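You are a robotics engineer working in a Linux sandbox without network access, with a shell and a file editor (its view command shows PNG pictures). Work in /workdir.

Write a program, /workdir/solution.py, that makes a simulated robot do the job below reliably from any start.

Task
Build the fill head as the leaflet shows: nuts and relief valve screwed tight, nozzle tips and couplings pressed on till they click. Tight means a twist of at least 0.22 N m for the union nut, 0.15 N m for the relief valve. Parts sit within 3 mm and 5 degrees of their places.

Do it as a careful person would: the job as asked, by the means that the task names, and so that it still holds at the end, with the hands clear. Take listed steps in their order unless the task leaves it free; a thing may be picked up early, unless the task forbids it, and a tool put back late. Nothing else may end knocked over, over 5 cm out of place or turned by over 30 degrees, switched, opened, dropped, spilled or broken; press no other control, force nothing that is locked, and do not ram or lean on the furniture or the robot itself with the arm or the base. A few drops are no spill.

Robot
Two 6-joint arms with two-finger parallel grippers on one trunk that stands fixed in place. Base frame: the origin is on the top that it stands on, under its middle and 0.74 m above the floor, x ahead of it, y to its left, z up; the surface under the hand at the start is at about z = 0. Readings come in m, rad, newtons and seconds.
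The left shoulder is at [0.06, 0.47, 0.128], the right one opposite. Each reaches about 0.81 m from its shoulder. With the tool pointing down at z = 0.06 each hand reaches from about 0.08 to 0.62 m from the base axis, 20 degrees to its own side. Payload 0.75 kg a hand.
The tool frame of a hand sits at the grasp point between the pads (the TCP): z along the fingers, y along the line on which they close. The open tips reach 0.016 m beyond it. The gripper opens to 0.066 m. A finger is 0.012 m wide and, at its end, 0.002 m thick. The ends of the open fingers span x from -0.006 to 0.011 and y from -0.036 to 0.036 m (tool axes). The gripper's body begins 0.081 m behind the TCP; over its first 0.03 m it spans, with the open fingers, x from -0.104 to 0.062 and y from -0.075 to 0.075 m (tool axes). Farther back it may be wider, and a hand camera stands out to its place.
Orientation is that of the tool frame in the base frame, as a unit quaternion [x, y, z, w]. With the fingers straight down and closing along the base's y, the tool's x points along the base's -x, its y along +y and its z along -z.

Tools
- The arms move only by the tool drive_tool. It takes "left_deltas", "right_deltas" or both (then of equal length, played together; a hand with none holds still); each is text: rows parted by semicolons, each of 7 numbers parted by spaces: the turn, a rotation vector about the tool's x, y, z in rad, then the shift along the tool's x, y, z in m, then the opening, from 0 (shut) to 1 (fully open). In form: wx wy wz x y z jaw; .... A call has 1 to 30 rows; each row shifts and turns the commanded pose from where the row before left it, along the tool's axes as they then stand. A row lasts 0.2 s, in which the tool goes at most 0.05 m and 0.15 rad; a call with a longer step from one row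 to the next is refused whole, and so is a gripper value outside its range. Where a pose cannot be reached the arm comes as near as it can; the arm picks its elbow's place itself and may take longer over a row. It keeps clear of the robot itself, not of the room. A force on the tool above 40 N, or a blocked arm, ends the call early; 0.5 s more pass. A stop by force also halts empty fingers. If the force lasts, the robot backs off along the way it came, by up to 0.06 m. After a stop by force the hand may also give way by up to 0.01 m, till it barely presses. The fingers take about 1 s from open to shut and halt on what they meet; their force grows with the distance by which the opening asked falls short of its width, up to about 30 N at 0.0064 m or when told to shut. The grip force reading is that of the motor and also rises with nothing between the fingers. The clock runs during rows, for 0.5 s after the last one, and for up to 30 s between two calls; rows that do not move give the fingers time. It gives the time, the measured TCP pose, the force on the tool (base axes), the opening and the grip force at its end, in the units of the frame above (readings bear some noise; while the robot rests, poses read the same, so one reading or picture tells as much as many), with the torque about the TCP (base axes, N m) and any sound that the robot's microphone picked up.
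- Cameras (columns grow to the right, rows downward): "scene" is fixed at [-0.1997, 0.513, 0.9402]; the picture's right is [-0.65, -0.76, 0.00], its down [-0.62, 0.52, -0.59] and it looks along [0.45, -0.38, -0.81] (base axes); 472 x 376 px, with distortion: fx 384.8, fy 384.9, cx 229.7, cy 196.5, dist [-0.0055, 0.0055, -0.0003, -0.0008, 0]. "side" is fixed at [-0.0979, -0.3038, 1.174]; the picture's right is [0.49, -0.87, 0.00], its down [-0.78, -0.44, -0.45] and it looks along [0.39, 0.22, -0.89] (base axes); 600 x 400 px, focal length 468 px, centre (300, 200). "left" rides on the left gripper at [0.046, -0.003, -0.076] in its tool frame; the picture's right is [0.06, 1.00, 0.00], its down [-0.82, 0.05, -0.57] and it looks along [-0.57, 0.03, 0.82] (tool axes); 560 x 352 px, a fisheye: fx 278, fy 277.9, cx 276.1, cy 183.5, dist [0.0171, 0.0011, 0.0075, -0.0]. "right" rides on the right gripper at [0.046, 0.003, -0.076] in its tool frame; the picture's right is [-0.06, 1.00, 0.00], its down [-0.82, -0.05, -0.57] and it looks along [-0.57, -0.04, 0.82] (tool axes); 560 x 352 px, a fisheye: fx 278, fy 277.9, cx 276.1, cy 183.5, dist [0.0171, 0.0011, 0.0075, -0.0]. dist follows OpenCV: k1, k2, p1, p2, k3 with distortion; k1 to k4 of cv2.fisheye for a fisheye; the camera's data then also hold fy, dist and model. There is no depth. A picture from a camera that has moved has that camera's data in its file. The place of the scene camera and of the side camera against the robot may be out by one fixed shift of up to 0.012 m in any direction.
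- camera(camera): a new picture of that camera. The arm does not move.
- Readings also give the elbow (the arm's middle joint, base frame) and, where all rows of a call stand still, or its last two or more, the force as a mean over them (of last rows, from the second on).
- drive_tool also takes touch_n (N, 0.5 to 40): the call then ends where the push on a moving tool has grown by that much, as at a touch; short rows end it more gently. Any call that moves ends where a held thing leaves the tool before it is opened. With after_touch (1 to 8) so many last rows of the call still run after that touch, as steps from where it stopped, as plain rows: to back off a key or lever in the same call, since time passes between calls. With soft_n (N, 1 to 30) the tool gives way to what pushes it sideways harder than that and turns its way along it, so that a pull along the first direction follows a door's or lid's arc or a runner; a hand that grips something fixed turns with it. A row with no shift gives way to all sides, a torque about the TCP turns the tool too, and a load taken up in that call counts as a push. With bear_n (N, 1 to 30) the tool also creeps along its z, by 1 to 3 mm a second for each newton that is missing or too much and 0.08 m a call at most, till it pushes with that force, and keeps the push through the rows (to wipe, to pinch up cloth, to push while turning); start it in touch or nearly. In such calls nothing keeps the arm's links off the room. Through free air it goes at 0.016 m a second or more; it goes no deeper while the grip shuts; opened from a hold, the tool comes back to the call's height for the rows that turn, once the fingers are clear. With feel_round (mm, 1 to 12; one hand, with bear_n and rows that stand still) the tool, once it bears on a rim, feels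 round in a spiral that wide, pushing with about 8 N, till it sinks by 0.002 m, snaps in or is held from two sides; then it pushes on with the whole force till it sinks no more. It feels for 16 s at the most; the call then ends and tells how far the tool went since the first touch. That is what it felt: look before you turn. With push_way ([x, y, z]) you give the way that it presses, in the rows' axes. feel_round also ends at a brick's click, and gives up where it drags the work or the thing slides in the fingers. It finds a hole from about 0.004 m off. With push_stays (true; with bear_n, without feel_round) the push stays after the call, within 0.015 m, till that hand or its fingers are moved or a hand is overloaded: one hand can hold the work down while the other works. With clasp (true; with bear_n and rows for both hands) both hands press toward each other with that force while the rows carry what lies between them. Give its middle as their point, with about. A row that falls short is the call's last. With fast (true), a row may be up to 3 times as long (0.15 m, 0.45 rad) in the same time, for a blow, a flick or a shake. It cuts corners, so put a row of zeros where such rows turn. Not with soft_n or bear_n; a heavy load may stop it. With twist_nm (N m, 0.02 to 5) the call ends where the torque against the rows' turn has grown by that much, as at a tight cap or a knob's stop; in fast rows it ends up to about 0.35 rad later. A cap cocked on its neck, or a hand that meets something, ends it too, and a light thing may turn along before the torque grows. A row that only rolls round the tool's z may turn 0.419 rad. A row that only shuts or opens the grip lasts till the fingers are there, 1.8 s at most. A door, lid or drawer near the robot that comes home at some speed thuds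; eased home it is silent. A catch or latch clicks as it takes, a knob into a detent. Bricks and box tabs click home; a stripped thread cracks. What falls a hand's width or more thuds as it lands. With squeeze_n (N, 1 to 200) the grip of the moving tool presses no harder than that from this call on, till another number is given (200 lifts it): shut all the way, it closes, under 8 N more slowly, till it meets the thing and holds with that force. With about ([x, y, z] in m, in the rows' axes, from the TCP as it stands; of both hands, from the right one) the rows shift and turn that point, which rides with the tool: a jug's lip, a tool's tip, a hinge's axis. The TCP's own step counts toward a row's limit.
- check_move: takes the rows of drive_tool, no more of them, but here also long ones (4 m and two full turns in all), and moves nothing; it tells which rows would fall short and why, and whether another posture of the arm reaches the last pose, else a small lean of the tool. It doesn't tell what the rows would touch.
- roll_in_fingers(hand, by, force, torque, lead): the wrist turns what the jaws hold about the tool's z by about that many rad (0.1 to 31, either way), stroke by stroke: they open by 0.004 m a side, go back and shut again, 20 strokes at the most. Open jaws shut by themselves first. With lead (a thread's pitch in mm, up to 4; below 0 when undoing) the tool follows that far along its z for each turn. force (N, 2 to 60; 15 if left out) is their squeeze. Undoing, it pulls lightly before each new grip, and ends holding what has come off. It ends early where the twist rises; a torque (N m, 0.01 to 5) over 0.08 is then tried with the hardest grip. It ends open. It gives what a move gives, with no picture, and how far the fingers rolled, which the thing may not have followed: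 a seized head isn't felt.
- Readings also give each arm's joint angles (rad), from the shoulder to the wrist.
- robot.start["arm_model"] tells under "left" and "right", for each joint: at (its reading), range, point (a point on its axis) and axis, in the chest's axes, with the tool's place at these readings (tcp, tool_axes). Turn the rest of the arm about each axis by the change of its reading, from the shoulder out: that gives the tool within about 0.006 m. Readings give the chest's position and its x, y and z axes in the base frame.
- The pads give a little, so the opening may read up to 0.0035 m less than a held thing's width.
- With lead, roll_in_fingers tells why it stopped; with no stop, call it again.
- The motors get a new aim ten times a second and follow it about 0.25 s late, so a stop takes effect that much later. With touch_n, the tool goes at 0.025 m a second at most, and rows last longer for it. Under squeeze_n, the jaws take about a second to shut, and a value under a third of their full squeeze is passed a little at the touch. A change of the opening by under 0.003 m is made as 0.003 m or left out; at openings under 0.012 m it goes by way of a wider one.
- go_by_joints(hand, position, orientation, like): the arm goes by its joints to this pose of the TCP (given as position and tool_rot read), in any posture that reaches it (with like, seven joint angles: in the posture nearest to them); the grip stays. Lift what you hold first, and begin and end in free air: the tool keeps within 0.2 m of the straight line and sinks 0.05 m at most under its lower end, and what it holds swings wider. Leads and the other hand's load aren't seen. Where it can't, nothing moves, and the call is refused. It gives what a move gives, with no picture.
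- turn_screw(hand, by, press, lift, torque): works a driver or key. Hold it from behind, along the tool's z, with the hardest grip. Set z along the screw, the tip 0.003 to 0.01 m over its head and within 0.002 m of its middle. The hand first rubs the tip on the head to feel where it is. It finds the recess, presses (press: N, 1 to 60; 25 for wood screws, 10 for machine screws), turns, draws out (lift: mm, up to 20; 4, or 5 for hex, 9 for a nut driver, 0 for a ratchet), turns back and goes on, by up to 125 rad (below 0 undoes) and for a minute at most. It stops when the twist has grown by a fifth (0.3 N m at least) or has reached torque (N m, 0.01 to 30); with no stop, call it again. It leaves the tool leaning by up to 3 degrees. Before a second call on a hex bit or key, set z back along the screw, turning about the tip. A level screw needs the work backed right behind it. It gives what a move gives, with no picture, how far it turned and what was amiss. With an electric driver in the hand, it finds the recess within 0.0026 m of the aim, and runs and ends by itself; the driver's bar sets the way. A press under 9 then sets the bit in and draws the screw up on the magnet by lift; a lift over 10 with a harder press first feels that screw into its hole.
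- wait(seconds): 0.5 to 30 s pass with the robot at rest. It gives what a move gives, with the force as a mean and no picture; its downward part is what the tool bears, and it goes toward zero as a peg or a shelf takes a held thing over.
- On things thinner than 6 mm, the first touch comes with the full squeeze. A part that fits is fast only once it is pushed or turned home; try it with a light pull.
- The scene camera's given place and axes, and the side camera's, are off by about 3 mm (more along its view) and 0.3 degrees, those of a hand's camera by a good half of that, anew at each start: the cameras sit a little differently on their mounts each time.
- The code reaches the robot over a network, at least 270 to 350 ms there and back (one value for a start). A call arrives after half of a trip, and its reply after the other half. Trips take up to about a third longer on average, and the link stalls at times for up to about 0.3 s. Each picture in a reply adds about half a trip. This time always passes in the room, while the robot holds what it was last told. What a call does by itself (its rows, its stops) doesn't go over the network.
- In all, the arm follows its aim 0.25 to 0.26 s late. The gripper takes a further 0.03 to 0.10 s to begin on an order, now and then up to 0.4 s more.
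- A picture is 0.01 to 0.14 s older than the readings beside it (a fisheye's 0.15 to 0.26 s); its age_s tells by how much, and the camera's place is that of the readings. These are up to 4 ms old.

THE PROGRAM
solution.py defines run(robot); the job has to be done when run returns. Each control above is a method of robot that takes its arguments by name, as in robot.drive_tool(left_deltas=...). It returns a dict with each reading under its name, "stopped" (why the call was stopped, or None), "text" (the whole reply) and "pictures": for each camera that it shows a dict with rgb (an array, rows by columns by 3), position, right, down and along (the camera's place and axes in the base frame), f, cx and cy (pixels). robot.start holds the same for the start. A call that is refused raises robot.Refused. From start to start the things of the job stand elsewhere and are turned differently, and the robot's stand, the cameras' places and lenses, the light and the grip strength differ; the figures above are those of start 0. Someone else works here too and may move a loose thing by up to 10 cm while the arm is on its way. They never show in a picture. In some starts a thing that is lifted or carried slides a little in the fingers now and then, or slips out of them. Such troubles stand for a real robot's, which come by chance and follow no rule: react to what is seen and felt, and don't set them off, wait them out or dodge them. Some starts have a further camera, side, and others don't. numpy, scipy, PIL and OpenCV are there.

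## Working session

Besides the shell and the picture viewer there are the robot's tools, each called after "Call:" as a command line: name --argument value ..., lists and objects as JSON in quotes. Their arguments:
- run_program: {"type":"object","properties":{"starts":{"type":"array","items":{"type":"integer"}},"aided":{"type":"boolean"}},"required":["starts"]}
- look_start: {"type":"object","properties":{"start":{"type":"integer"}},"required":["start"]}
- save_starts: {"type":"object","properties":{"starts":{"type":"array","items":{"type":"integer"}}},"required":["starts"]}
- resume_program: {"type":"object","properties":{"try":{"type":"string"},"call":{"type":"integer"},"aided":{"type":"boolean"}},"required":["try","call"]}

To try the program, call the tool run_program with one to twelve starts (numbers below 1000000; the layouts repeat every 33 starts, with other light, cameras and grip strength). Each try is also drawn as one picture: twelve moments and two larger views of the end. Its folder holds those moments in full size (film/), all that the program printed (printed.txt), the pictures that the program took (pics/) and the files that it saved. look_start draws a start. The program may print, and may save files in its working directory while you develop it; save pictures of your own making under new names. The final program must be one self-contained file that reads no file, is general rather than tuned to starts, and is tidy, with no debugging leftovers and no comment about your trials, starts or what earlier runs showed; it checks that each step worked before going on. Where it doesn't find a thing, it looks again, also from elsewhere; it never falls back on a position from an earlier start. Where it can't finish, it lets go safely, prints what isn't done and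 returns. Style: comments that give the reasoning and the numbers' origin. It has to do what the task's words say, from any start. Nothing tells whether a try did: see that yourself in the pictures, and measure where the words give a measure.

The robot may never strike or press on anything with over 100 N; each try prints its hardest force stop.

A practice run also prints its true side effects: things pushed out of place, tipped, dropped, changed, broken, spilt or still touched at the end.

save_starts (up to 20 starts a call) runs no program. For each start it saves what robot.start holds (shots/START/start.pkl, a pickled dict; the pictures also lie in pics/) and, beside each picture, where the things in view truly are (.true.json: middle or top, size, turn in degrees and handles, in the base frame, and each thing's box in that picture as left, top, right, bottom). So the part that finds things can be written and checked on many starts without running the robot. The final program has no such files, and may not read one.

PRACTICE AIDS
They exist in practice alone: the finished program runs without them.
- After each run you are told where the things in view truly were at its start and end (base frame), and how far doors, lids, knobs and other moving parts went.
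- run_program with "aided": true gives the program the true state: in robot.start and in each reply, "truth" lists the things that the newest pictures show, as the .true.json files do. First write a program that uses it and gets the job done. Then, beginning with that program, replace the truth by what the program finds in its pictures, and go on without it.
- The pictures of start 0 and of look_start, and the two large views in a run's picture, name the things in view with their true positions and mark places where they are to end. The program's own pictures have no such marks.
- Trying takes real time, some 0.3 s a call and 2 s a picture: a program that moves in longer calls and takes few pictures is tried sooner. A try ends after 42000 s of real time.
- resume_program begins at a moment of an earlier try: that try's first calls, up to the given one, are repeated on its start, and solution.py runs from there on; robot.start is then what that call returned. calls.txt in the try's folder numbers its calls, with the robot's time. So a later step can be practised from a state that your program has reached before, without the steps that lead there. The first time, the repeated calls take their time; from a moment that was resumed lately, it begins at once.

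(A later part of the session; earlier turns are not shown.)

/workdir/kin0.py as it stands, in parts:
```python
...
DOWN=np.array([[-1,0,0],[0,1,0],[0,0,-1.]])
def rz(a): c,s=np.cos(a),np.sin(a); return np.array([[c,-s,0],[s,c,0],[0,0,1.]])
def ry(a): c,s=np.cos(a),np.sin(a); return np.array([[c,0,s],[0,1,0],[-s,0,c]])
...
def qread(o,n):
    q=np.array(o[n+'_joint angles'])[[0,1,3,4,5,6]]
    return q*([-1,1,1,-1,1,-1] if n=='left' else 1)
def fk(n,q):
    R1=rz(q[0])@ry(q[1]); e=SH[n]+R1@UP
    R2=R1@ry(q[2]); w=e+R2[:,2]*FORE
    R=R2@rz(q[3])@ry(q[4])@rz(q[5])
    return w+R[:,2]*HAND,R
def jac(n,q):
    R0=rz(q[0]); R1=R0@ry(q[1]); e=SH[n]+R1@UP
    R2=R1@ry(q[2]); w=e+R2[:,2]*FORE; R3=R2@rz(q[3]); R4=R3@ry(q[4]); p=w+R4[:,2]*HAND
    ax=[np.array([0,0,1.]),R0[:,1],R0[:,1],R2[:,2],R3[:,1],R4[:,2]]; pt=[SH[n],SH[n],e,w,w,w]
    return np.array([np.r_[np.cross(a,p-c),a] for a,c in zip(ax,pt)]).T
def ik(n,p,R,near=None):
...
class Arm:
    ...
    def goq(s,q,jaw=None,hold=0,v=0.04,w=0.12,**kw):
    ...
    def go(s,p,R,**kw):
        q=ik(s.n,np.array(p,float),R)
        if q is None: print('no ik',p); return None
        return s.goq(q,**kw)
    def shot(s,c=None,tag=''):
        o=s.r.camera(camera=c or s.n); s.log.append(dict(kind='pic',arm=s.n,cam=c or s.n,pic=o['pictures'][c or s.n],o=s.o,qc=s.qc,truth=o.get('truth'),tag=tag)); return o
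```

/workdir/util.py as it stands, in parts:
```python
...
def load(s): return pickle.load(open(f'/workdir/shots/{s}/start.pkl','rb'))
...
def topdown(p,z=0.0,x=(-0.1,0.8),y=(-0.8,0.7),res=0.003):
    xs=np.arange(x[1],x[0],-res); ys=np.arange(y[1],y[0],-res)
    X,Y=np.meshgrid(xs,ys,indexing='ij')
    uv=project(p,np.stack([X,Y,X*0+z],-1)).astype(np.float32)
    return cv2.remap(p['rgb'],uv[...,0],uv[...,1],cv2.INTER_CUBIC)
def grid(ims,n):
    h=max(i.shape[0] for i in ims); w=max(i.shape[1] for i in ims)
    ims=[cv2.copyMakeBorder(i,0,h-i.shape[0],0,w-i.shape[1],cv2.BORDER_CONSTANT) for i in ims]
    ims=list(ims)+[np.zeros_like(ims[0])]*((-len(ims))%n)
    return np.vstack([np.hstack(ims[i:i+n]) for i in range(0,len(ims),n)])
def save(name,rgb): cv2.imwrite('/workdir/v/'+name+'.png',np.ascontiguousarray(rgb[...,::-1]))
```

Call:
run_program --starts '[0,4]'

```text
start 0: the program ran to its end; ended at 471 s after 404 calls; force stops 0; side effects: none; picture: runs/004_start0/film.png
truly, at the start (base frame, m): fill tube middle [0.319, 0.345, 0.066], turned -92.0 degrees; can bell middle [0.364, -0.358, 0.015], turned 137.0 degrees; fill tube middle [0.318, 0.3, 0.066], turned -92.0 degrees; can bell middle [0.578, -0.431, 0.015], turned -54.0 degrees; fill tube middle [0.316, 0.256, 0.066], turned -92.0 degrees; can bell middle [0.346, -0.628, 0.015], turned -25.0 degrees; fill tube middle [0.314, 0.211, 0.066], turned -92.0 degrees; can bell middle [0.146, -0.215, 0.015], turned 42.0 degrees; union nut middle [0.078, 0.276, 0.009], turned -59.0 degrees; nozzle tip middle [0.31, -0.492, 0.009], turned -25.0 degrees; union nut middle [0.428, 0.018, 0.009], turned -163.0 degrees; nozzle tip middle [0.421, -0.251, 0.009], turned -155.0 degrees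; union nut middle [0.587, 0.28, 0.009], turned 36.0 degrees; nozzle tip middle [0.25, -0.299, 0.009], turned -113.0 degrees; union nut middle [0.459, 0.182, 0.009], turned -136.0 degrees; nozzle tip middle [0.476, -0.373, 0.009], turned -123.0 degrees
truly, at the end (base frame, m): fill tube middle [0.319, 0.345, 0.066], turned -92.0 degrees; can bell middle [0.364, -0.358, 0.015], turned 137.0 degrees; fill tube middle [0.318, 0.3, 0.066], turned -92.0 degrees; can bell middle [0.578, -0.431, 0.015], turned -54.0 degrees; fill tube middle [0.316, 0.256, 0.066], turned -92.0 degrees; can bell middle [0.346, -0.628, 0.015], turned -25.0 degrees; fill tube middle [0.314, 0.211, 0.066], turned -92.0 degrees; can bell middle [0.146, -0.215, 0.015], turned 42.0 degrees; union nut middle [0.078, 0.276, 0.009], turned -59.0 degrees; nozzle tip middle [0.31, -0.492, 0.009], turned -25.0 degrees; union nut middle [0.428, 0.018, 0.009], turned -163.0 degrees; nozzle tip middle [0.421, -0.251, 0.009], turned -155.0 degrees; union nut middle [0.587, 0.28, 0.009], turned 36.0 degrees; nozzle tip middle [0.25, -0.299, 0.009], turned -113.0 degrees; union nut middle [0.459, 0.182, 0.009], turned -136.0 degrees; nozzle tip middle [0.476, -0.373, 0.009], turned -123.0 degrees

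start 4: the program ran to its end; ended at 473 s after 404 calls; force stops 0; side effects: none; picture: runs/004_start4/film.png
truly, at the start (base frame, m): fill tube middle [0.335, 0.479, 0.066], turned -70.0 degrees; can bell middle [0.353, 0.124, 0.015], turned -21.0 degrees; fill tube middle [0.351, 0.436, 0.066], turned -70.0 degrees; can bell middle [0.483, -0.402, 0.015], turned 0.0 degrees; fill tube middle [0.367, 0.394, 0.066], turned -70.0 degrees; can bell middle [0.376, -0.11, 0.015], turned -7.0 degrees; fill tube middle [0.382, 0.352, 0.066], turned -70.0 degrees; can bell middle [0.371, -0.332, 0.015], turned -16.0 degrees; union nut middle [0.387, 0.263, 0.009], turned -100.0 degrees; nozzle tip middle [0.244, -0.174, 0.009], turned 147.0 degrees; union nut middle [0.233, 0.319, 0.009], turned -7.0 degrees; nozzle tip middle [0.08, -0.008, 0.009], turned 79.0 degrees; union nut middle [0.096, 0.153, 0.009], turned -26.0 degrees; nozzle tip middle [0.461, -0.154, 0.009], turned -65.0 degrees; union nut middle [0.221, 0.485, 0.009], turned -42.0 degrees; nozzle tip middle [0.343, -0.179, 0.009], turned -48.0 degrees
truly, at the end (base frame, m): fill tube middle [0.335, 0.479, 0.066], turned -70.0 degrees; can bell middle [0.353, 0.124, 0.015], turned -21.0 degrees; fill tube middle [0.351, 0.436, 0.066], turned -70.0 degrees; can bell middle [0.483, -0.402, 0.015], turned 0.0 degrees; fill tube middle [0.367, 0.394, 0.066], turned -70.0 degrees; can bell middle [0.376, -0.11, 0.015], turned -7.0 degrees; fill tube middle [0.382, 0.352, 0.066], turned -70.0 degrees; can bell middle [0.371, -0.332, 0.015], turned -16.0 degrees; union nut middle [0.387, 0.263, 0.009], turned -100.0 degrees; nozzle tip middle [0.244, -0.174, 0.009], turned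 147.0 degrees; union nut middle [0.233, 0.319, 0.009], turned -7.0 degrees; nozzle tip middle [0.08, -0.008, 0.009], turned 79.0 degrees; union nut middle [0.096, 0.153, 0.009], turned -26.0 degrees; nozzle tip middle [0.461, -0.154, 0.009], turned -65.0 degrees; union nut middle [0.221, 0.485, 0.009], turned -42.0 degrees; nozzle tip middle [0.343, -0.179, 0.009], turned -48.0 degrees
```

```bash
cd /workdir; ls runs
```

```text
003_start0
004_start0
004_start4
```

```bash
cd /workdir; ls -la --time-style=full-iso runs/004_start*/{solution.py,log.pkl}; cat runs/004_start0/printed.txt | head; cat > a1.py <<'E'
from kin0 import *
import sys
np.set_printoptions(linewidth=200,suppress=True,precision=1)
log=pickle.load(open(sys.argv[1]+'/log.pkl','rb'))
for i,e in enumerate(log[:int(sys.argv[3])]):
    if i<int(sys.argv[2]): continue
    n=e['arm'];o=e['o'];q=qread(o,n); p,R=fk(n,q)
    mp=np.array(o[n+'_position']); mR=Rot.from_quat(o[n+'_tool_rot']).as_matrix()
    tau=jac(n,q).T@np.r_[o[n+'_force'],o[n+'_moment']]
    print(i,'dq',np.round((e['qc']-log[i-1]['qc'])*1e3).astype(int),'q-qc',np.round((q-e['qc'])*1e3).astype(int),'tau',np.round(tau,2).tolist(),'fk',(p-mp)*1e3)
E
python3 a1.py runs/004_start0 0 67
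```

```text
-rw-r--r-- 1 agent agent 788897 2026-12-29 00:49:19.250944871 +0000 runs/004_start0/log.pkl
-rw-r--r-- 1 agent agent   3904 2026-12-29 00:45:24.356747140 +0000 runs/004_start0/solution.py
-rw-r--r-- 1 agent agent 786406 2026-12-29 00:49:15.200106492 +0000 runs/004_start4/log.pkl
-rw-r--r-- 1 agent agent   3904 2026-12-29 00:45:23.626171807 +0000 runs/004_start4/solution.py
0 dq [ 530  314 -202    0 -112    0] q-qc [-5  9  6 -7 -2  7] tau [0.2, 0.9, 2.18, 0.07, 0.75, 0.03] fk [ 0.3 -0.2 -0.2]
1 dq [0 0 0 0 0 0] q-qc [ 1  9  4 -7  0  7] tau [0.0, 0.96, 1.59, 0.03, 0.44, -0.01] fk [-0.1  0.  -0.2]
2 dq [0 0 0 0 0 0] q-qc [ 1  9  2 -7  0  7] tau [-0.15, 0.76, 0.92, -0.07, 0.16, -0.0] fk [0.1 0.  0.2]
3 dq [0 0 0 0 0 0] q-qc [ 1  9  2 -7  0  7] tau [-0.05, 0.66, 1.01, 0.04, 0.27, 0.02] fk [ 0.  -0.1 -0.1]
4 dq [4 4 4 4 4 4] q-qc [ 2  5 -2 -9 -1  3] tau [-0.59, -0.06, 0.39, -0.41, 0.07, 0.01] fk [-0.1  0.1 -0.4]
5 dq [4 4 4 4 4 4] q-qc [ 1  1 -6 -8  2  1] tau [-0.06, -0.28, -0.45, -0.1, -0.26, -0.03] fk [ 0.1  0.  -0.2]
6 dq [4 4 4 4 4 4] q-qc [  4  -3  -6 -12  -2   2] tau [-0.23, -0.74, -1.26, -0.13, -0.48, 0.01] fk [-0.1  0.2 -0.1]
7 dq [4 4 4 4 4 4] q-qc [  6  -5  -7 -11   1   1] tau [0.28, -0.65, -0.67, 0.13, -0.25, -0.02] fk [-0.5  0.5 -0. ]
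8 dq [4 4 4 4 4 4] q-qc [  3  -8  -9 -11   1  -1] tau [-0.12, -0.88, -1.02, -0.18, -0.31, -0.04] fk [-0.  -0.2  0.6]
9 dq [4 4 4 4 4 4] q-qc [  5 -10  -6 -10  -3   6] tau [-0.15, -1.28, -1.48, -0.17, -0.44, -0.01] fk [-0.3  0.1  0.2]
10 dq [4 4 4 4 4 4] q-qc [  4  -3  -8 -12   1   5] tau [-0.15, -1.02, -0.79, -0.09, -0.08, -0.0] fk [ 0.1 -0.1 -0.5]
11 dq [4 4 4 4 4 4] q-qc [  5  -6 -10 -13  -1   3] tau [-0.13, -0.96, -1.25, -0.15, -0.44, -0.04] fk [-0.1  0.   0.6]
12 dq [-4 -4 -4 -4 -4 -4] q-qc [ 7  0 -5 -9  7  5] tau [-0.11, -0.28, -0.08, -0.13, 0.17, 0.04] fk [ 0.2 -0.3 -0.1]
13 dq [-4 -4 -4 -4 -4 -4] q-qc [ 8  4 -1 -7  9  6] tau [0.01, 0.23, 0.31, 0.04, 0.24, 0.02] fk [-0.1 -0.3  0.1]
14 dq [-4 -4 -4 -4 -4 -4] q-qc [ 9  8  3 -8  4  8] tau [-0.04, 0.63, 0.28, 0.04, -0.08, -0.01] fk [ 0.  -0.   0.1]
15 dq [-4 -4 -4 -4 -4 -4] q-qc [ 9 12  7 -9  5 10] tau [0.06, 1.42, 1.8, 0.06, 0.52, 0.01] fk [ 0.1 -0.2 -0.1]
16 dq [-4 -4 -4 -4 -4 -4] q-qc [ 6 16 10 -5  3  7] tau [-0.08, 1.36, 1.05, 0.02, 0.05, 0.05] fk [-0.2 -0.1 -0. ]
17 dq [-4 -4 -4 -4 -4 -4] q-qc [ 5 18  7 -3  7  8] tau [-0.19, 1.38, 1.6, -0.0, 0.28, 0.03] fk [-0.3  0.1  0.3]
18 dq [-4 -4 -4 -4 -4 -4] q-qc [ 7 22  5 -7  6  6] tau [0.44, 1.08, 0.25, 0.26, -0.32, 0.01] fk [-0.1 -0.2  0.3]
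19 dq [-4 -4 -4 -4 -4 -4] q-qc [ 6 26  6 -3  8  9] tau [0.24, 1.59, 1.76, 0.21, 0.23, 0.02] fk [-0.4  0.1 -0.3]
20 dq [-4 -4 -4 -4 -4 -4] q-qc [ 6 23  6 -6  5 11] tau [0.4, 1.52, 1.0, 0.31, -0.09, 0.03] fk [ 0.3 -0.1  0.5]
21 dq [-4 -4 -4 -4 -4 -4] q-qc [10 24  7 -8  8  8] tau [-0.09, 1.75, 1.46, -0.01, 0.12, 0.02] fk [-0.1  0.  -0.3]
22 dq [-4 -4 -4 -4 -4 -4] q-qc [11 24  7 -9  6  9] tau [0.23, 1.54, 1.33, 0.27, 0.2, 0.01] fk [0. 0. 0.]
23 dq [-4 -4 -4 -4 -4 -4] q-qc [ 8 23  6 -8  7  6] tau [-0.12, 1.49, 1.21, 0.01, 0.1, -0.01] fk [0.2 0.1 0.3]
24 dq [-4 -4 -4 -4 -4 -4] q-qc [  8  25   5 -10   7   8] tau [-0.37, 1.58, 1.02, -0.08, -0.07, 0.03] fk [ 0.5 -0.4  0.1]
25 dq [-4 -4 -4 -4 -4 -4] q-qc [ 7 24  6 -6  4  8] tau [0.12, 1.11, 0.39, -0.04, -0.23, -0.01] fk [-0.1 -0.2 -0.1]
26 dq [-4 -4 -4 -4 -4 -4] q-qc [ 9 25  6 -9  5 11] tau [0.03, 1.3, 0.89, 0.06, 0.05, 0.04] fk [-0.3 -0.3 -0.3]
27 dq [-4 -4 -4 -4 -4 -4] q-qc [ 10  25   5 -10   5  15] tau [0.07, 1.89, 1.65, 0.16, 0.01, 0.03] fk [-0.   0.  -0.3]
28 dq [2 2 2 2 2 2] q-qc [  8  21   1 -10   3   4] tau [0.11, 1.03, 1.34, 0.08, 0.17, 0.04] fk [-0.1  0.3  0.5]
29 dq [2 2 2 2 2 2] q-qc [  6  19  -1 -12   3   2] tau [-0.22, 0.29, -1.2, -0.27, -0.87, -0.04] fk [-0.4 -0.   0.1]
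30 dq [2 2 2 2 2 2] q-qc [  6  17  -3 -14  -1   0] tau [-0.24, 0.72, -0.65, -0.2, -1.01, -0.05] fk [-0.1  0.3  0.1]
31 dq [2 2 2 2 2 2] q-qc [ 5 15 -5 -9 -1  0] tau [0.16, -0.23, -2.69, -0.03, -1.67, 0.03] fk [-0.3  0.1  0.3]
32 dq [2 2 2 2 2 2] q-qc [ 3 13 -5 -8 -1  3] tau [-0.1, 0.12, -1.2, -0.15, -1.08, -0.05] fk [-0.3 -0.2 -0.3]
33 dq [2 2 2 2 2 2] q-qc [  3  11  -7 -10   2   3] tau [-0.29, -0.18, -0.87, -0.22, -0.68, -0.03] fk [-0.1  0.  -0.1]
34 dq [2 2 2 2 2 2] q-qc [  5   8  -7 -10   0   4] tau [-0.05, -0.42, -1.98, -0.16, -1.07, -0.05] fk [-0.3  0.4 -0.1]
35 dq [2 2 2 2 2 2] q-qc [  3   6  -9 -12  -2   2] tau [-0.05, -0.53, -1.26, -0.15, -0.81, -0.04] fk [-0.   0.2  0.1]
36 dq [2 2 2 2 2 2] q-qc [  2   4  -4 -14  -2   2] tau [0.03, -0.62, -1.21, -0.1, -0.55, -0.01] fk [-0.1 -0.5 -0. ]
37 dq [2 2 2 2 2 2] q-qc [  4   2  -6 -14  -4   2] tau [-0.4, -0.74, -1.52, -0.38, -0.79, -0.03] fk [-0.  -0.2  0.1]
38 dq [2 2 2 2 2 2] q-qc [ 4  0 -7 -9 -1  0] tau [0.1, -0.67, -0.43, -0.04, -0.11, -0.01] fk [-0.   0.3  0.4]
39 dq [2 2 2 2 2 2] q-qc [  3  -1  -5 -11  -1  -2] tau [-0.26, -0.88, -1.06, -0.26, -0.37, -0.06] fk [-0.1 -0.1 -0. ]
40 dq [2 2 2 2 2 2] q-qc [  5  -3  -4 -13  -1  -1] tau [-0.05, -0.93, -1.51, -0.05, -0.3, 0.02] fk [0.1 0.  0.1]
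41 dq [2 2 2 2 2 2] q-qc [ 3 -5 -6 -8  0  2] tau [-0.05, -0.5, -0.1, -0.07, 0.07, -0.02] fk [ 0.2 -0.2  0.6]
42 dq [2 2 2 2 2 2] q-qc [  3  -5  -6 -10  -2   0] tau [-0.35, -0.79, -0.99, -0.2, -0.17, 0.04] fk [-0.1  0.1 -0.5]
43 dq [2 2 2 2 2 2] q-qc [  2   0  -8 -10   1   0] tau [-0.08, -0.34, 0.25, -0.04, 0.2, 0.03] fk [ 0.1 -0.  -0.1]
44 dq [2 2 2 2 2 2] q-qc [  2  -2 -10 -11   1   0] tau [-0.12, -0.94, -1.36, -0.15, -0.33, -0.04] fk [ 0.1 -0.1  0.3]
45 dq [2 2 2 2 2 2] q-qc [ 2 -2 -9 -7 -1 -1] tau [0.25, -0.81, -1.24, 0.11, -0.51, 0.0] fk [ 0.1 -0.1 -0.2]
46 dq [2 2 2 2 2 2] q-qc [ 2 -4 -5 -9 -3 -3] tau [-0.49, -0.76, -0.88, -0.3, -0.1, -0.01] fk [-0.1  0.1 -0.4]
47 dq [2 2 2 2 2 2] q-qc [  3  -1  -7 -10   2  -1] tau [-0.06, -0.14, 0.87, -0.12, 0.49, 0.01] fk [ 0.  -0.3  0.4]
48 dq [-30 -30 -30 -30 -30 -30] q-qc [10 27  5 -6  9  8] tau [0.28, 1.72, 1.31, 0.27, 0.05, 0.03] fk [ 0.4 -0.3  0.1]
49 dq [30 30 30 30 30 30] q-qc [  5  -3 -11 -15  -5   1] tau [-0.38, -1.02, -1.35, -0.28, -0.5, 0.01] fk [-0.1 -0.   0.2]
50 dq [-50 -50 -50 -50 -50 -50] q-qc [ 8 25  6 -2  7  4] tau [0.04, 1.51, 1.27, 0.13, 0.19, 0.01] fk [-0.2 -0.   0.5]
51 dq [20 20 20 20 20 20] q-qc [  2   5  -7 -11  -6  -2] tau [-0.01, -0.72, -1.85, -0.1, -0.99, -0.03] fk [-0.3 -0.2 -0.1]
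52 dq [25 19 38 25  9 31] q-qc [  3  -4 -10 -12  -2   0] tau [-0.19, -1.01, -1.54, -0.17, -0.61, -0.02] fk [-0.4  0.1 -0.1]
53 dq [ 21 -14 -48 -18  14 -67] q-qc [ 1 10  4 -3  0  7] tau [-0.32, 1.23, 2.34, -0.07, 0.68, 0.05] fk [ 0.  -0.1  0.3]
54 dq [-29 -14  13   2  -9  68] q-qc [ 7 24 -9 -7  8  2] tau [0.21, 0.26, -1.79, 0.09, -1.18, -0.04] fk [-0.1  0.   0.1]
55 dq [ 2 65  2 22 30 -8] q-qc [ 5 -2 -9 -9  0  3] tau [-0.14, -0.52, -0.86, -0.1, -0.4, -0.01] fk [-0.1 -0.  -0.5]
56 dq [-15 -57   5  -3 -48  -8] q-qc [ 5 25 -9 -8  4  5] tau [0.21, -0.28, -2.96, 0.15, -1.64, 0.02] fk [-0.1 -0.1 -0.5]
57 dq [ 32  28  20 -22  22  25] q-qc [  1  -4 -12  -5  -3  -1] tau [-0.34, -1.21, -1.29, -0.18, -0.35, -0.01] fk [0.1 0.2 0.5]
58 dq [ 24 -37  29  50  23 -13] q-qc [  4  26 -11 -15  -4   9] tau [-0.46, -0.11, -2.45, -0.32, -1.79, 0.02] fk [-0.1 -0.2 -0.1]
59 dq [ -1  80   7  -1 -11 -37] q-qc [ 5 -3 -8 -9  3  9] tau [0.15, -1.05, -0.88, 0.18, 0.26, 0.07] fk [-0.  -0.1 -0.3]
60 dq [-37 -33 -77 -23   2  48] q-qc [ 8 25  8 -3  1 -1] tau [0.11, 1.47, 1.33, 0.13, 0.19, -0.0] fk [-0.4  0.5 -0.3]
61 dq [-16 -27   3  34 -23  -9] q-qc [ 10  25   2 -13   6   8] tau [-0.17, 1.02, 0.79, -0.17, 0.13, 0.03] fk [-0.1  0.2  0.1]
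62 dq [ 10  50  62 -28 -43  -7] q-qc [  3  -5 -11  -6   4   8] tau [0.13, -1.27, -1.31, 0.12, 0.06, 0.02] fk [ 0.1 -0.   0.1]
63 dq [ 32 -55  13 -49  39  22] q-qc [  4  27 -12  -7  -1   1] tau [-0.36, -0.37, -2.55, -0.21, -1.68, -0.03] fk [-0.4  0.3 -0.3]
64 dq [-24  66 -41  17   7 -51] q-qc [ 10  -4   8 -10  -4   8] tau [-0.08, 0.53, 2.95, -0.03, 1.56, 0.03] fk [-0.1  0.1 -0. ]
65 dq [ 15 -36  28  -3  52  20] q-qc [  6  24 -11  -7   0   2] tau [-0.05, 0.03, -2.33, -0.01, -1.76, -0.02] fk [-0.3  0.2 -0.3]
66 dq [ 24 -25 -51  25 -16  11] q-qc [  6  24   5 -15   7   5] tau [-0.13, 1.64, 1.52, -0.14, 0.23, -0.03] fk [-0.2 -0.1  0. ]
```

```bash
cd /workdir; cat > a2.py <<'E'
from kin0 import *
import sys
np.set_printoptions(linewidth=200,suppress=True,precision=1)
for run in sys.argv[1:]:
  log=pickle.load(open(run+'/log.pkl','rb'))
  for b0 in (0,67,134,202,269,336):
    L=log[b0:b0+67]; n=L[0]['arm']
    Q=np.array([ik(n,np.array(e['o'][n+'_position']),Rot.from_quat(e['o'][n+'_tool_rot']).as_matrix()) for e in L]); QC=np.array([e['qc'] for e in L])
    T=np.array([jac(n,q).T@np.r_[e['o'][n+'_force'],e['o'][n+'_moment']] for q,e in zip(Q,L)])
    E=(Q-QC)*1e3; dQ=np.diff(Q,axis=0)*1e3; E=E[1:]; T=T[1:]
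    s=''
    for j in range(6):
        up=dQ[:,j]>8; dn=dQ[:,j]<-8
        k=np.polyfit(E[:,j],T[:,j],1)[0]*1e3
        s+=' | c%5.1f h%4.1f sd%3.1f k%4.0f'%((E[up,j].mean()+E[dn,j].mean())/2,(E[dn,j].mean()-E[up,j].mean())/2,np.sqrt((E[up,j].var()+E[dn,j].var())/2),k)
    print(n[0],s)
E
python3 a2.py runs/004_start0 runs/004_start4
cat kin0.py > solution.py; cat >> solution.py <<'E'
def run(robot):
    log=[]; rng=np.random.default_rng(1)
    A={n:Arm(robot,n,log) for n in ('left','right')}
    def lookpose(n,target,az,tilt,d,roll=0,yaw=0):
        R=rz(az+yaw)@ry(-tilt)@DOWN@rz(roll)
        cam=np.array([0.046,0,-0.076]); al=np.array([-0.42,0,0.907])
        return np.array(target)-R@(cam+al*d),R
    for n,sg in (('right',-1),('left',1)):
        a=A[n]; k=0
        a.go([0.3,sg*0.3,0.25],DOWN)
        while k<32:
            tg=np.array([0.315,-0.07,0.04])+rng.uniform(-1,1,3)*[0.02,0.08,0]
            az=np.arctan2(tg[1]-sg*0.47,tg[0]-0.06)
            p,R=lookpose(n,tg,az,rng.uniform(-0.3,0.8),rng.uniform(0.15,0.33),rng.uniform(-1.2,1.2),rng.uniform(-0.4,0.4))
            q=ik(n,p,R)
            if q is None or p[2]<0.10 or q[2]<0.4 or q[1]>1.1 or abs(q[4])>2.0 or abs(q[4])<0.25 or abs(q[3])>1.3 or abs(q[5])>2.5 or (p+R@[0.062,0,-0.081])[2]<0.1 or p[0]<0.2: continue
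            a.goq(q,hold=2); a.shot(); k+=1
        a.go([0.3,sg*0.47,0.25],DOWN)
    pickle.dump(log,open('log.pkl','wb'))
E
```

```text
r  | c  5.5 h 2.3 sd2.0 k  28 | c 10.3 h14.7 sd0.7 k  64 | c -2.5 h 8.5 sd1.3 k 182 | c -8.0 h 4.1 sd2.4 k  27 | c  1.5 h 4.0 sd1.7 k  50 | c  4.6 h 2.8 sd2.5 k   4
r  | c  5.2 h 2.3 sd1.4 k  51 | c 24.2 h19.1 sd3.1 k  46 | c-10.6 h 4.4 sd4.5 k 191 | c-14.5 h 3.4 sd3.1 k   7 | c  8.1 h 2.8 sd2.7 k  66 | c  2.4 h 2.7 sd2.7 k   3
r  | c  4.2 h 2.9 sd2.5 k  40 | c 14.0 h14.6 sd0.5 k 103 | c -3.2 h 8.2 sd2.9 k 232 | c-31.5 h-4.1 sd9.9 k   1 | c  7.0 h 4.2 sd4.3 k  79 | c 22.2 h-4.1 sd10.7 k  -0
l  | c -3.3 h 2.2 sd2.3 k  21 | c 14.2 h17.1 sd2.1 k  68 | c -2.1 h 9.1 sd1.8 k 189 | c  6.9 h 2.9 sd2.8 k  22 | c  1.2 h 4.0 sd2.5 k  53 | c -4.5 h 2.6 sd3.7 k   2
l  | c -1.5 h 2.4 sd1.6 k  44 | c 29.6 h19.6 sd1.8 k  35 | c-13.2 h 9.3 sd6.1 k 175 | c 10.5 h 2.8 sd2.6 k  25 | c 11.1 h 2.8 sd4.5 k  -1 | c -1.2 h 2.7 sd2.2 k   2
l  | c -2.4 h 3.1 sd1.4 k  47 | c 15.8 h17.2 sd2.0 k  98 | c -2.8 h 8.4 sd3.2 k 213 | c 22.6 h-4.9 sd9.2 k   1 | c  6.2 h 2.2 sd4.0 k  19 | c-15.8 h-7.6 sd8.5 k   1
r  | c 10.1 h 3.8 sd2.7 k  20 | c 11.8 h12.6 sd5.3 k  62 | c -0.5 h 7.3 sd4.8 k 156 | c -9.5 h 1.8 sd2.0 k  24 | c -1.5 h 4.2 sd3.2 k  64 | c  8.9 h 1.8 sd4.2 k   2
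r  | c  6.0 h 2.0 sd1.9 k  66 | c 20.8 h19.5 sd4.4 k  35 | c -6.5 h 3.1 sd7.1 k 154 | c-15.4 h 2.7 sd2.4 k  19 | c  5.9 h 2.9 sd5.2 k   1 | c  3.3 h 2.4 sd3.2 k   4
r  | c  6.8 h 2.5 sd4.4 k  18 | c 15.9 h13.1 sd3.9 k 105 | c -0.1 h 6.8 sd4.1 k 179 | c-35.1 h-3.7 sd12.3 k  -0 | c  2.2 h 2.3 sd5.2 k  78 | c 24.4 h-6.1 sd12.3 k   1
l  | c -4.5 h 4.0 sd3.2 k  29 | c 11.4 h14.4 sd3.4 k  76 | c -2.5 h 8.0 sd3.8 k 153 | c  6.4 h 2.6 sd2.9 k  20 | c  1.1 h 3.9 sd3.1 k  37 | c -6.0 h 2.9 sd4.0 k   3
l  | c -2.9 h 2.4 sd2.8 k  34 | c 22.8 h21.0 sd3.5 k  17 | c-11.4 h 1.0 sd7.8 k 122 | c 11.6 h 3.3 sd2.9 k  18 | c  6.1 h 3.0 sd5.8 k  13 | c -1.8 h 4.4 sd3.5 k   2
l  | c -6.2 h 3.7 sd3.6 k  26 | c 10.9 h14.7 sd2.3 k  92 | c -3.9 h 7.9 sd4.7 k 209 | c 34.6 h-4.8 sd9.4 k   1 | c  9.6 h 3.2 sd5.7 k  43 | c-26.5 h-7.5 sd8.8 k   1
```

Call:
run_program --starts '[0,33,66]'

```text
start 0: the program ran to its end; ended at 262 s after 132 calls; force stops 0; side effects: none; picture: runs/005_start0/film.png
truly, at the start (base frame, m): fill tube middle [0.319, 0.345, 0.066], turned -92.0 degrees; can bell middle [0.364, -0.358, 0.015], turned 137.0 degrees; fill tube middle [0.318, 0.3, 0.066], turned -92.0 degrees; can bell middle [0.578, -0.431, 0.015], turned -54.0 degrees; fill tube middle [0.316, 0.256, 0.066], turned -92.0 degrees; can bell middle [0.346, -0.628, 0.015], turned -25.0 degrees; fill tube middle [0.314, 0.211, 0.066], turned -92.0 degrees; can bell middle [0.146, -0.215, 0.015], turned 42.0 degrees; union nut middle [0.078, 0.276, 0.009], turned -59.0 degrees; nozzle tip middle [0.31, -0.492, 0.009], turned -25.0 degrees; union nut middle [0.428, 0.018, 0.009], turned -163.0 degrees; nozzle tip middle [0.421, -0.251, 0.009], turned -155.0 degrees;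 union nut middle [0.587, 0.28, 0.009], turned 36.0 degrees; nozzle tip middle [0.25, -0.299, 0.009], turned -113.0 degrees; union nut middle [0.459, 0.182, 0.009], turned -136.0 degrees; nozzle tip middle [0.476, -0.373, 0.009], turned -123.0 degrees
truly, at the end (base frame, m): fill tube middle [0.319, 0.345, 0.066], turned -92.0 degrees; can bell middle [0.364, -0.358, 0.015], turned 137.0 degrees; fill tube middle [0.318, 0.3, 0.066], turned -92.0 degrees; can bell middle [0.578, -0.431, 0.015], turned -54.0 degrees; fill tube middle [0.316, 0.256, 0.066], turned -92.0 degrees; can bell middle [0.346, -0.628, 0.015], turned -25.0 degrees; fill tube middle [0.314, 0.211, 0.066], turned -92.0 degrees; can bell middle [0.146, -0.215, 0.015], turned 42.0 degrees; union nut middle [0.078, 0.276, 0.009], turned -59.0 degrees; nozzle tip middle [0.31, -0.492, 0.009], turned -25.0 degrees; union nut middle [0.428, 0.018, 0.009], turned -163.0 degrees; nozzle tip middle [0.421, -0.251, 0.009], turned -155.0 degrees; union nut middle [0.587, 0.28, 0.009], turned 36.0 degrees; nozzle tip middle [0.25, -0.299, 0.009], turned -113.0 degrees; union nut middle [0.459, 0.182, 0.009], turned -136.0 degrees; nozzle tip middle [0.476, -0.373, 0.009], turned -123.0 degrees

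start 33: the program ran to its end; ended at 262 s after 132 calls; force stops 0; side effects: none; picture: runs/005_start33/film.png
truly, at the start (base frame, m): fill tube middle [0.319, 0.345, 0.066], turned -92.0 degrees; can bell middle [0.364, -0.358, 0.015], turned 137.0 degrees; fill tube middle [0.318, 0.3, 0.066], turned -92.0 degrees; can bell middle [0.578, -0.431, 0.015], turned -54.0 degrees; fill tube middle [0.316, 0.256, 0.066], turned -92.0 degrees; can bell middle [0.346, -0.628, 0.015], turned -25.0 degrees; fill tube middle [0.314, 0.211, 0.066], turned -92.0 degrees; can bell middle [0.146, -0.215, 0.015], turned 42.0 degrees; union nut middle [0.078, 0.276, 0.009], turned -59.0 degrees; nozzle tip middle [0.31, -0.492, 0.009], turned -25.0 degrees; union nut middle [0.428, 0.018, 0.009], turned -163.0 degrees; nozzle tip middle [0.421, -0.251, 0.009], turned -155.0 degrees; union nut middle [0.587, 0.28, 0.009], turned 36.0 degrees; nozzle tip middle [0.25, -0.299, 0.009], turned -113.0 degrees; union nut middle [0.459, 0.182, 0.009], turned -136.0 degrees; nozzle tip middle [0.476, -0.373, 0.009], turned -123.0 degrees
truly, at the end (base frame, m): fill tube middle [0.319, 0.345, 0.066], turned -92.0 degrees; can bell middle [0.364, -0.358, 0.015], turned 137.0 degrees; fill tube middle [0.318, 0.3, 0.066], turned -92.0 degrees; can bell middle [0.578, -0.431, 0.015], turned -54.0 degrees; fill tube middle [0.316, 0.256, 0.066], turned -92.0 degrees; can bell middle [0.346, -0.628, 0.015], turned -25.0 degrees; fill tube middle [0.314, 0.211, 0.066], turned -92.0 degrees; can bell middle [0.146, -0.215, 0.015], turned 42.0 degrees; union nut middle [0.078, 0.276, 0.009], turned -59.0 degrees; nozzle tip middle [0.31, -0.492, 0.009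], turned -25.0 degrees; union nut middle [0.428, 0.018, 0.009], turned -163.0 degrees; nozzle tip middle [0.421, -0.251, 0.009], turned -155.0 degrees; union nut middle [0.587, 0.28, 0.009], turned 36.0 degrees; nozzle tip middle [0.25, -0.299, 0.009], turned -113.0 degrees; union nut middle [0.459, 0.182, 0.009], turned -136.0 degrees; nozzle tip middle [0.476, -0.373, 0.009], turned -123.0 degrees

start 66: the program ran to its end; ended at 262 s after 132 calls; force stops 0; side effects: none; picture: runs/005_start66/film.png
truly, at the start (base frame, m): fill tube middle [0.319, 0.345, 0.066], turned -92.0 degrees; can bell middle [0.364, -0.358, 0.015], turned 137.0 degrees; fill tube middle [0.318, 0.3, 0.066], turned -92.0 degrees; can bell middle [0.578, -0.431, 0.015], turned -54.0 degrees; fill tube middle [0.316, 0.256, 0.066], turned -92.0 degrees; can bell middle [0.346, -0.628, 0.015], turned -25.0 degrees; fill tube middle [0.314, 0.211, 0.066], turned -92.0 degrees; can bell middle [0.146, -0.215, 0.015], turned 42.0 degrees; union nut middle [0.078, 0.276, 0.009], turned -59.0 degrees; nozzle tip middle [0.31, -0.492, 0.009], turned -25.0 degrees; union nut middle [0.428, 0.018, 0.009], turned -163.0 degrees; nozzle tip middle [0.421, -0.251, 0.009], turned -155.0 degrees; union nut middle [0.587, 0.28, 0.009], turned 36.0 degrees; nozzle tip middle [0.25, -0.299, 0.009], turned -113.0 degrees; union nut middle [0.459, 0.182, 0.009], turned -136.0 degrees; nozzle tip middle [0.476, -0.373, 0.009], turned -123.0 degrees
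truly, at the end (base frame, m): fill tube middle [0.319, 0.345, 0.066], turned -92.0 degrees; can bell middle [0.364, -0.358, 0.015], turned 137.0 degrees; fill tube middle [0.318, 0.3, 0.066], turned -92.0 degrees; can bell middle [0.578, -0.431, 0.015], turned -54.0 degrees; fill tube middle [0.316, 0.256, 0.066], turned -92.0 degrees; can bell middle [0.346, -0.628, 0.015], turned -25.0 degrees; fill tube middle [0.314, 0.211, 0.066], turned -92.0 degrees; can bell middle [0.146, -0.215, 0.015], turned 42.0 degrees; union nut middle [0.078, 0.276, 0.009], turned -59.0 degrees; nozzle tip middle [0.31, -0.492, 0.009], turned -25.0 degrees; union nut middle [0.428, 0.018, 0.009], turned -163.0 degrees; nozzle tip middle [0.421, -0.251, 0.009], turned -155.0 degrees; union nut middle [0.587, 0.28, 0.009], turned 36.0 degrees; nozzle tip middle [0.25, -0.299, 0.009], turned -113.0 degrees; union nut middle [0.459, 0.182, 0.009], turned -136.0 degrees; nozzle tip middle [0.476, -0.373, 0.009], turned -123.0 degrees
```

```bash
cd /workdir; ls -la --time-style=full-iso runs/005_start*/{solution.py,log.pkl}; cat runs/005*/printed.txt | head -20
```

```text
-rw-r--r-- 1 agent agent 38038143 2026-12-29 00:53:01.282954236 +0000 runs/005_start0/log.pkl
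-rw-r--r-- 1 agent agent     4239 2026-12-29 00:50:19.010592822 +0000 runs/005_start0/solution.py
-rw-r--r-- 1 agent agent 38038167 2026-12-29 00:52:59.902954178 +0000 runs/005_start33/log.pkl
-rw-r--r-- 1 agent agent     4239 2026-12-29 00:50:19.140648935 +0000 runs/005_start33/solution.py
-rw-r--r-- 1 agent agent 38038688 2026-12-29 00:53:02.174954273 +0000 runs/005_start66/log.pkl
-rw-r--r-- 1 agent agent     4239 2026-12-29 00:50:18.662320433 +0000 runs/005_start66/solution.py
```

```bash
cd /workdir; python3 -c "
from util import *
L=[e for e in pickle.load(open('runs/005_start0/log.pkl','rb')) if e['kind']=='pic']
ims=[]
for i in range(0,32,2):
    im=L[i]['pic']['rgb'].copy(); cv2.putText(im,str(i),(5,20),0,0.7,(255,255,0),2); ims.append(im[:300,40:520])
save('m',grid(ims,4))
"
```

```text
(no output)
```

View /workdir/v/m.png

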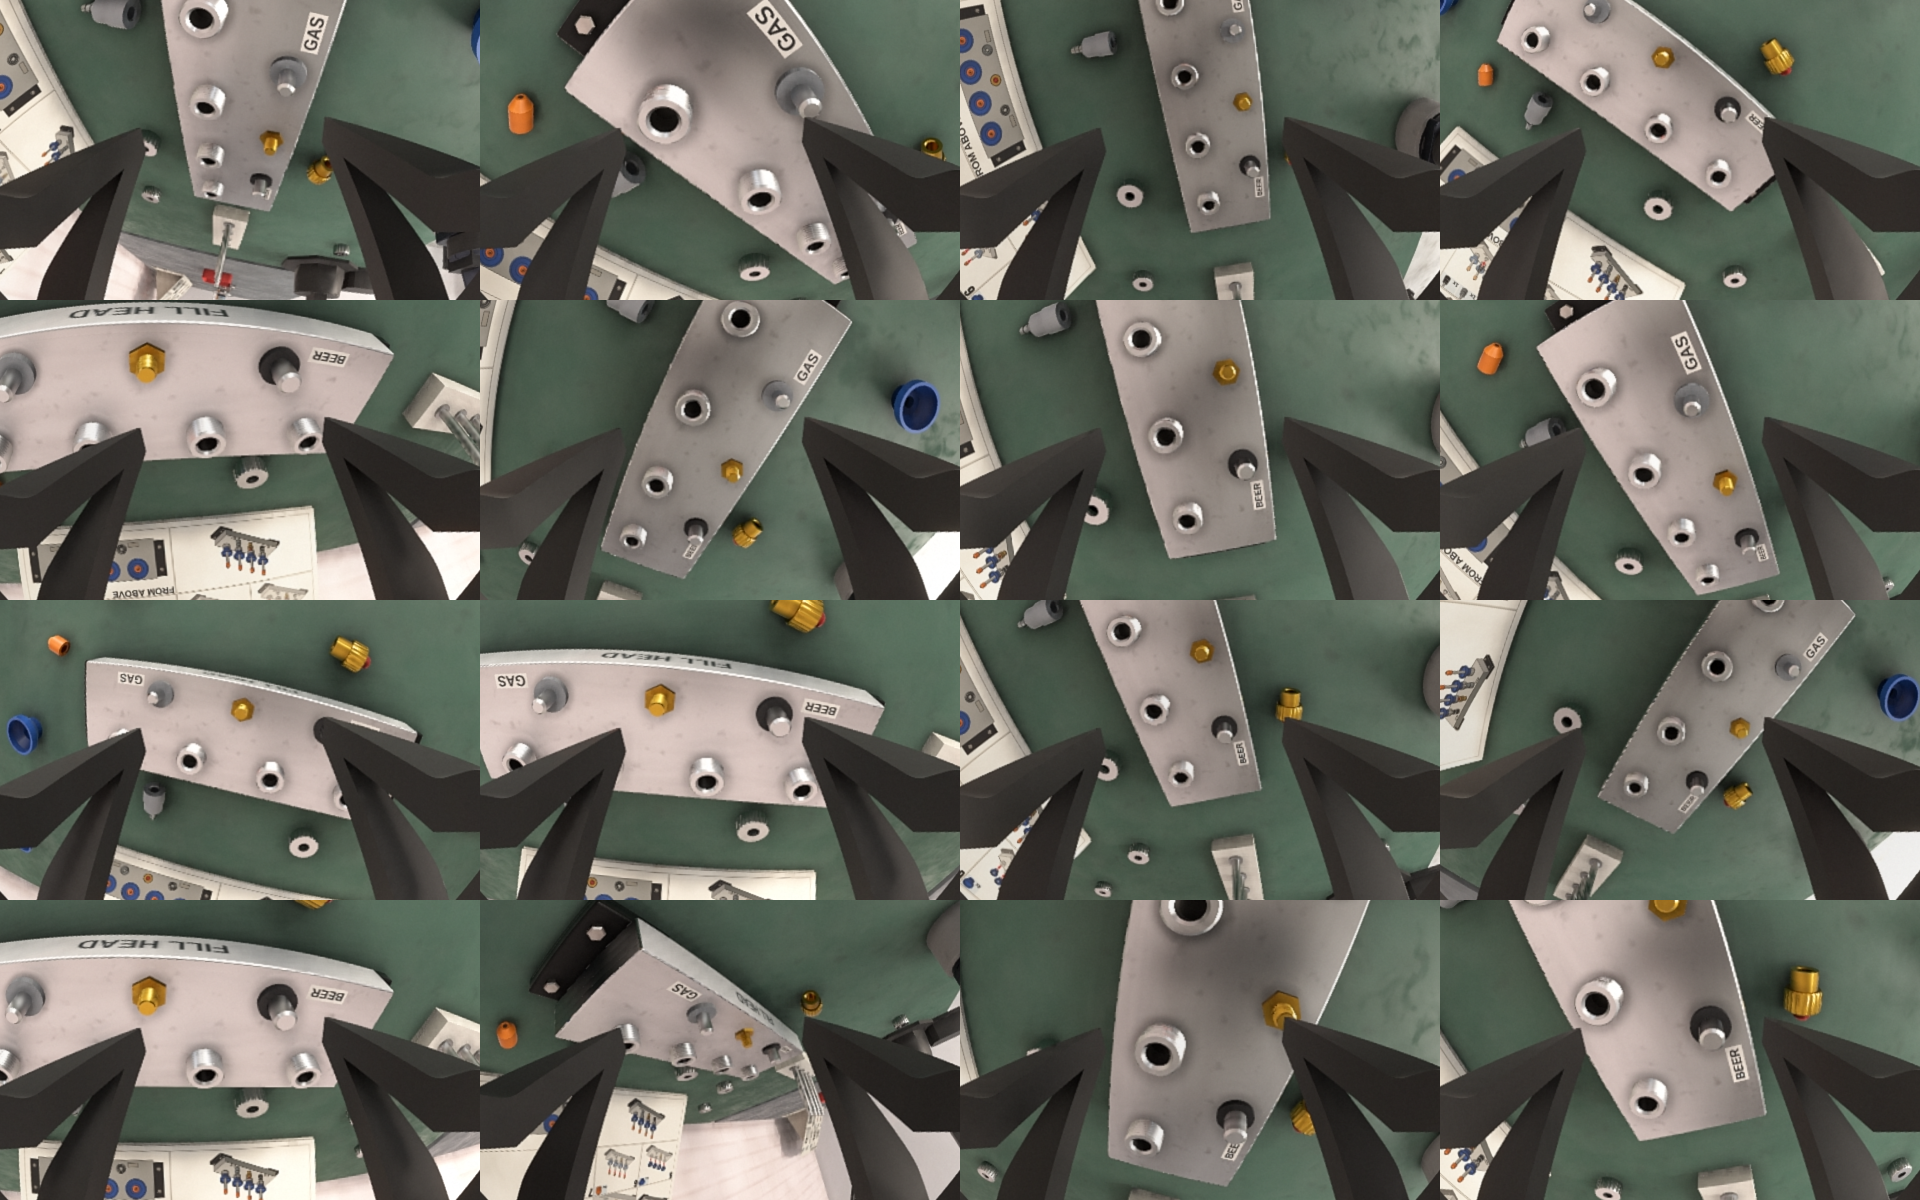

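```bash
cd /workdir; python3 -c "
from util import *
L=[e for e in pickle.load(open('runs/005_start0/log.pkl','rb')) if e['kind']=='pic']
ims=[]
for p in [load(0)['pictures']['side'],load(33)['pictures']['side'],L[4]['pic'],L[6]['pic'],L[16]['pic'],L[10]['pic']]:
    im=topdown(p,0.04,(0.22,0.42),(-0.27,0.13),0.0005).copy()
    for k in range(0,800,100): cv2.line(im,(k,0),(k,8),(255,255,0),1); cv2.putText(im,'%.2f'%(0.13-k*0.0005),(k,20),0,0.4,(255,255,0),1)
    for k in range(0,400,100): cv2.line(im,(0,k),(8,k),(255,255,0),1); cv2.putText(im,'%.2f'%(0.42-k*0.0005),(10,k+4),0,0.4,(255,255,0),1)
    ims.append(im)
save('m',grid(ims,2))
"
```

```text
(no output)
```

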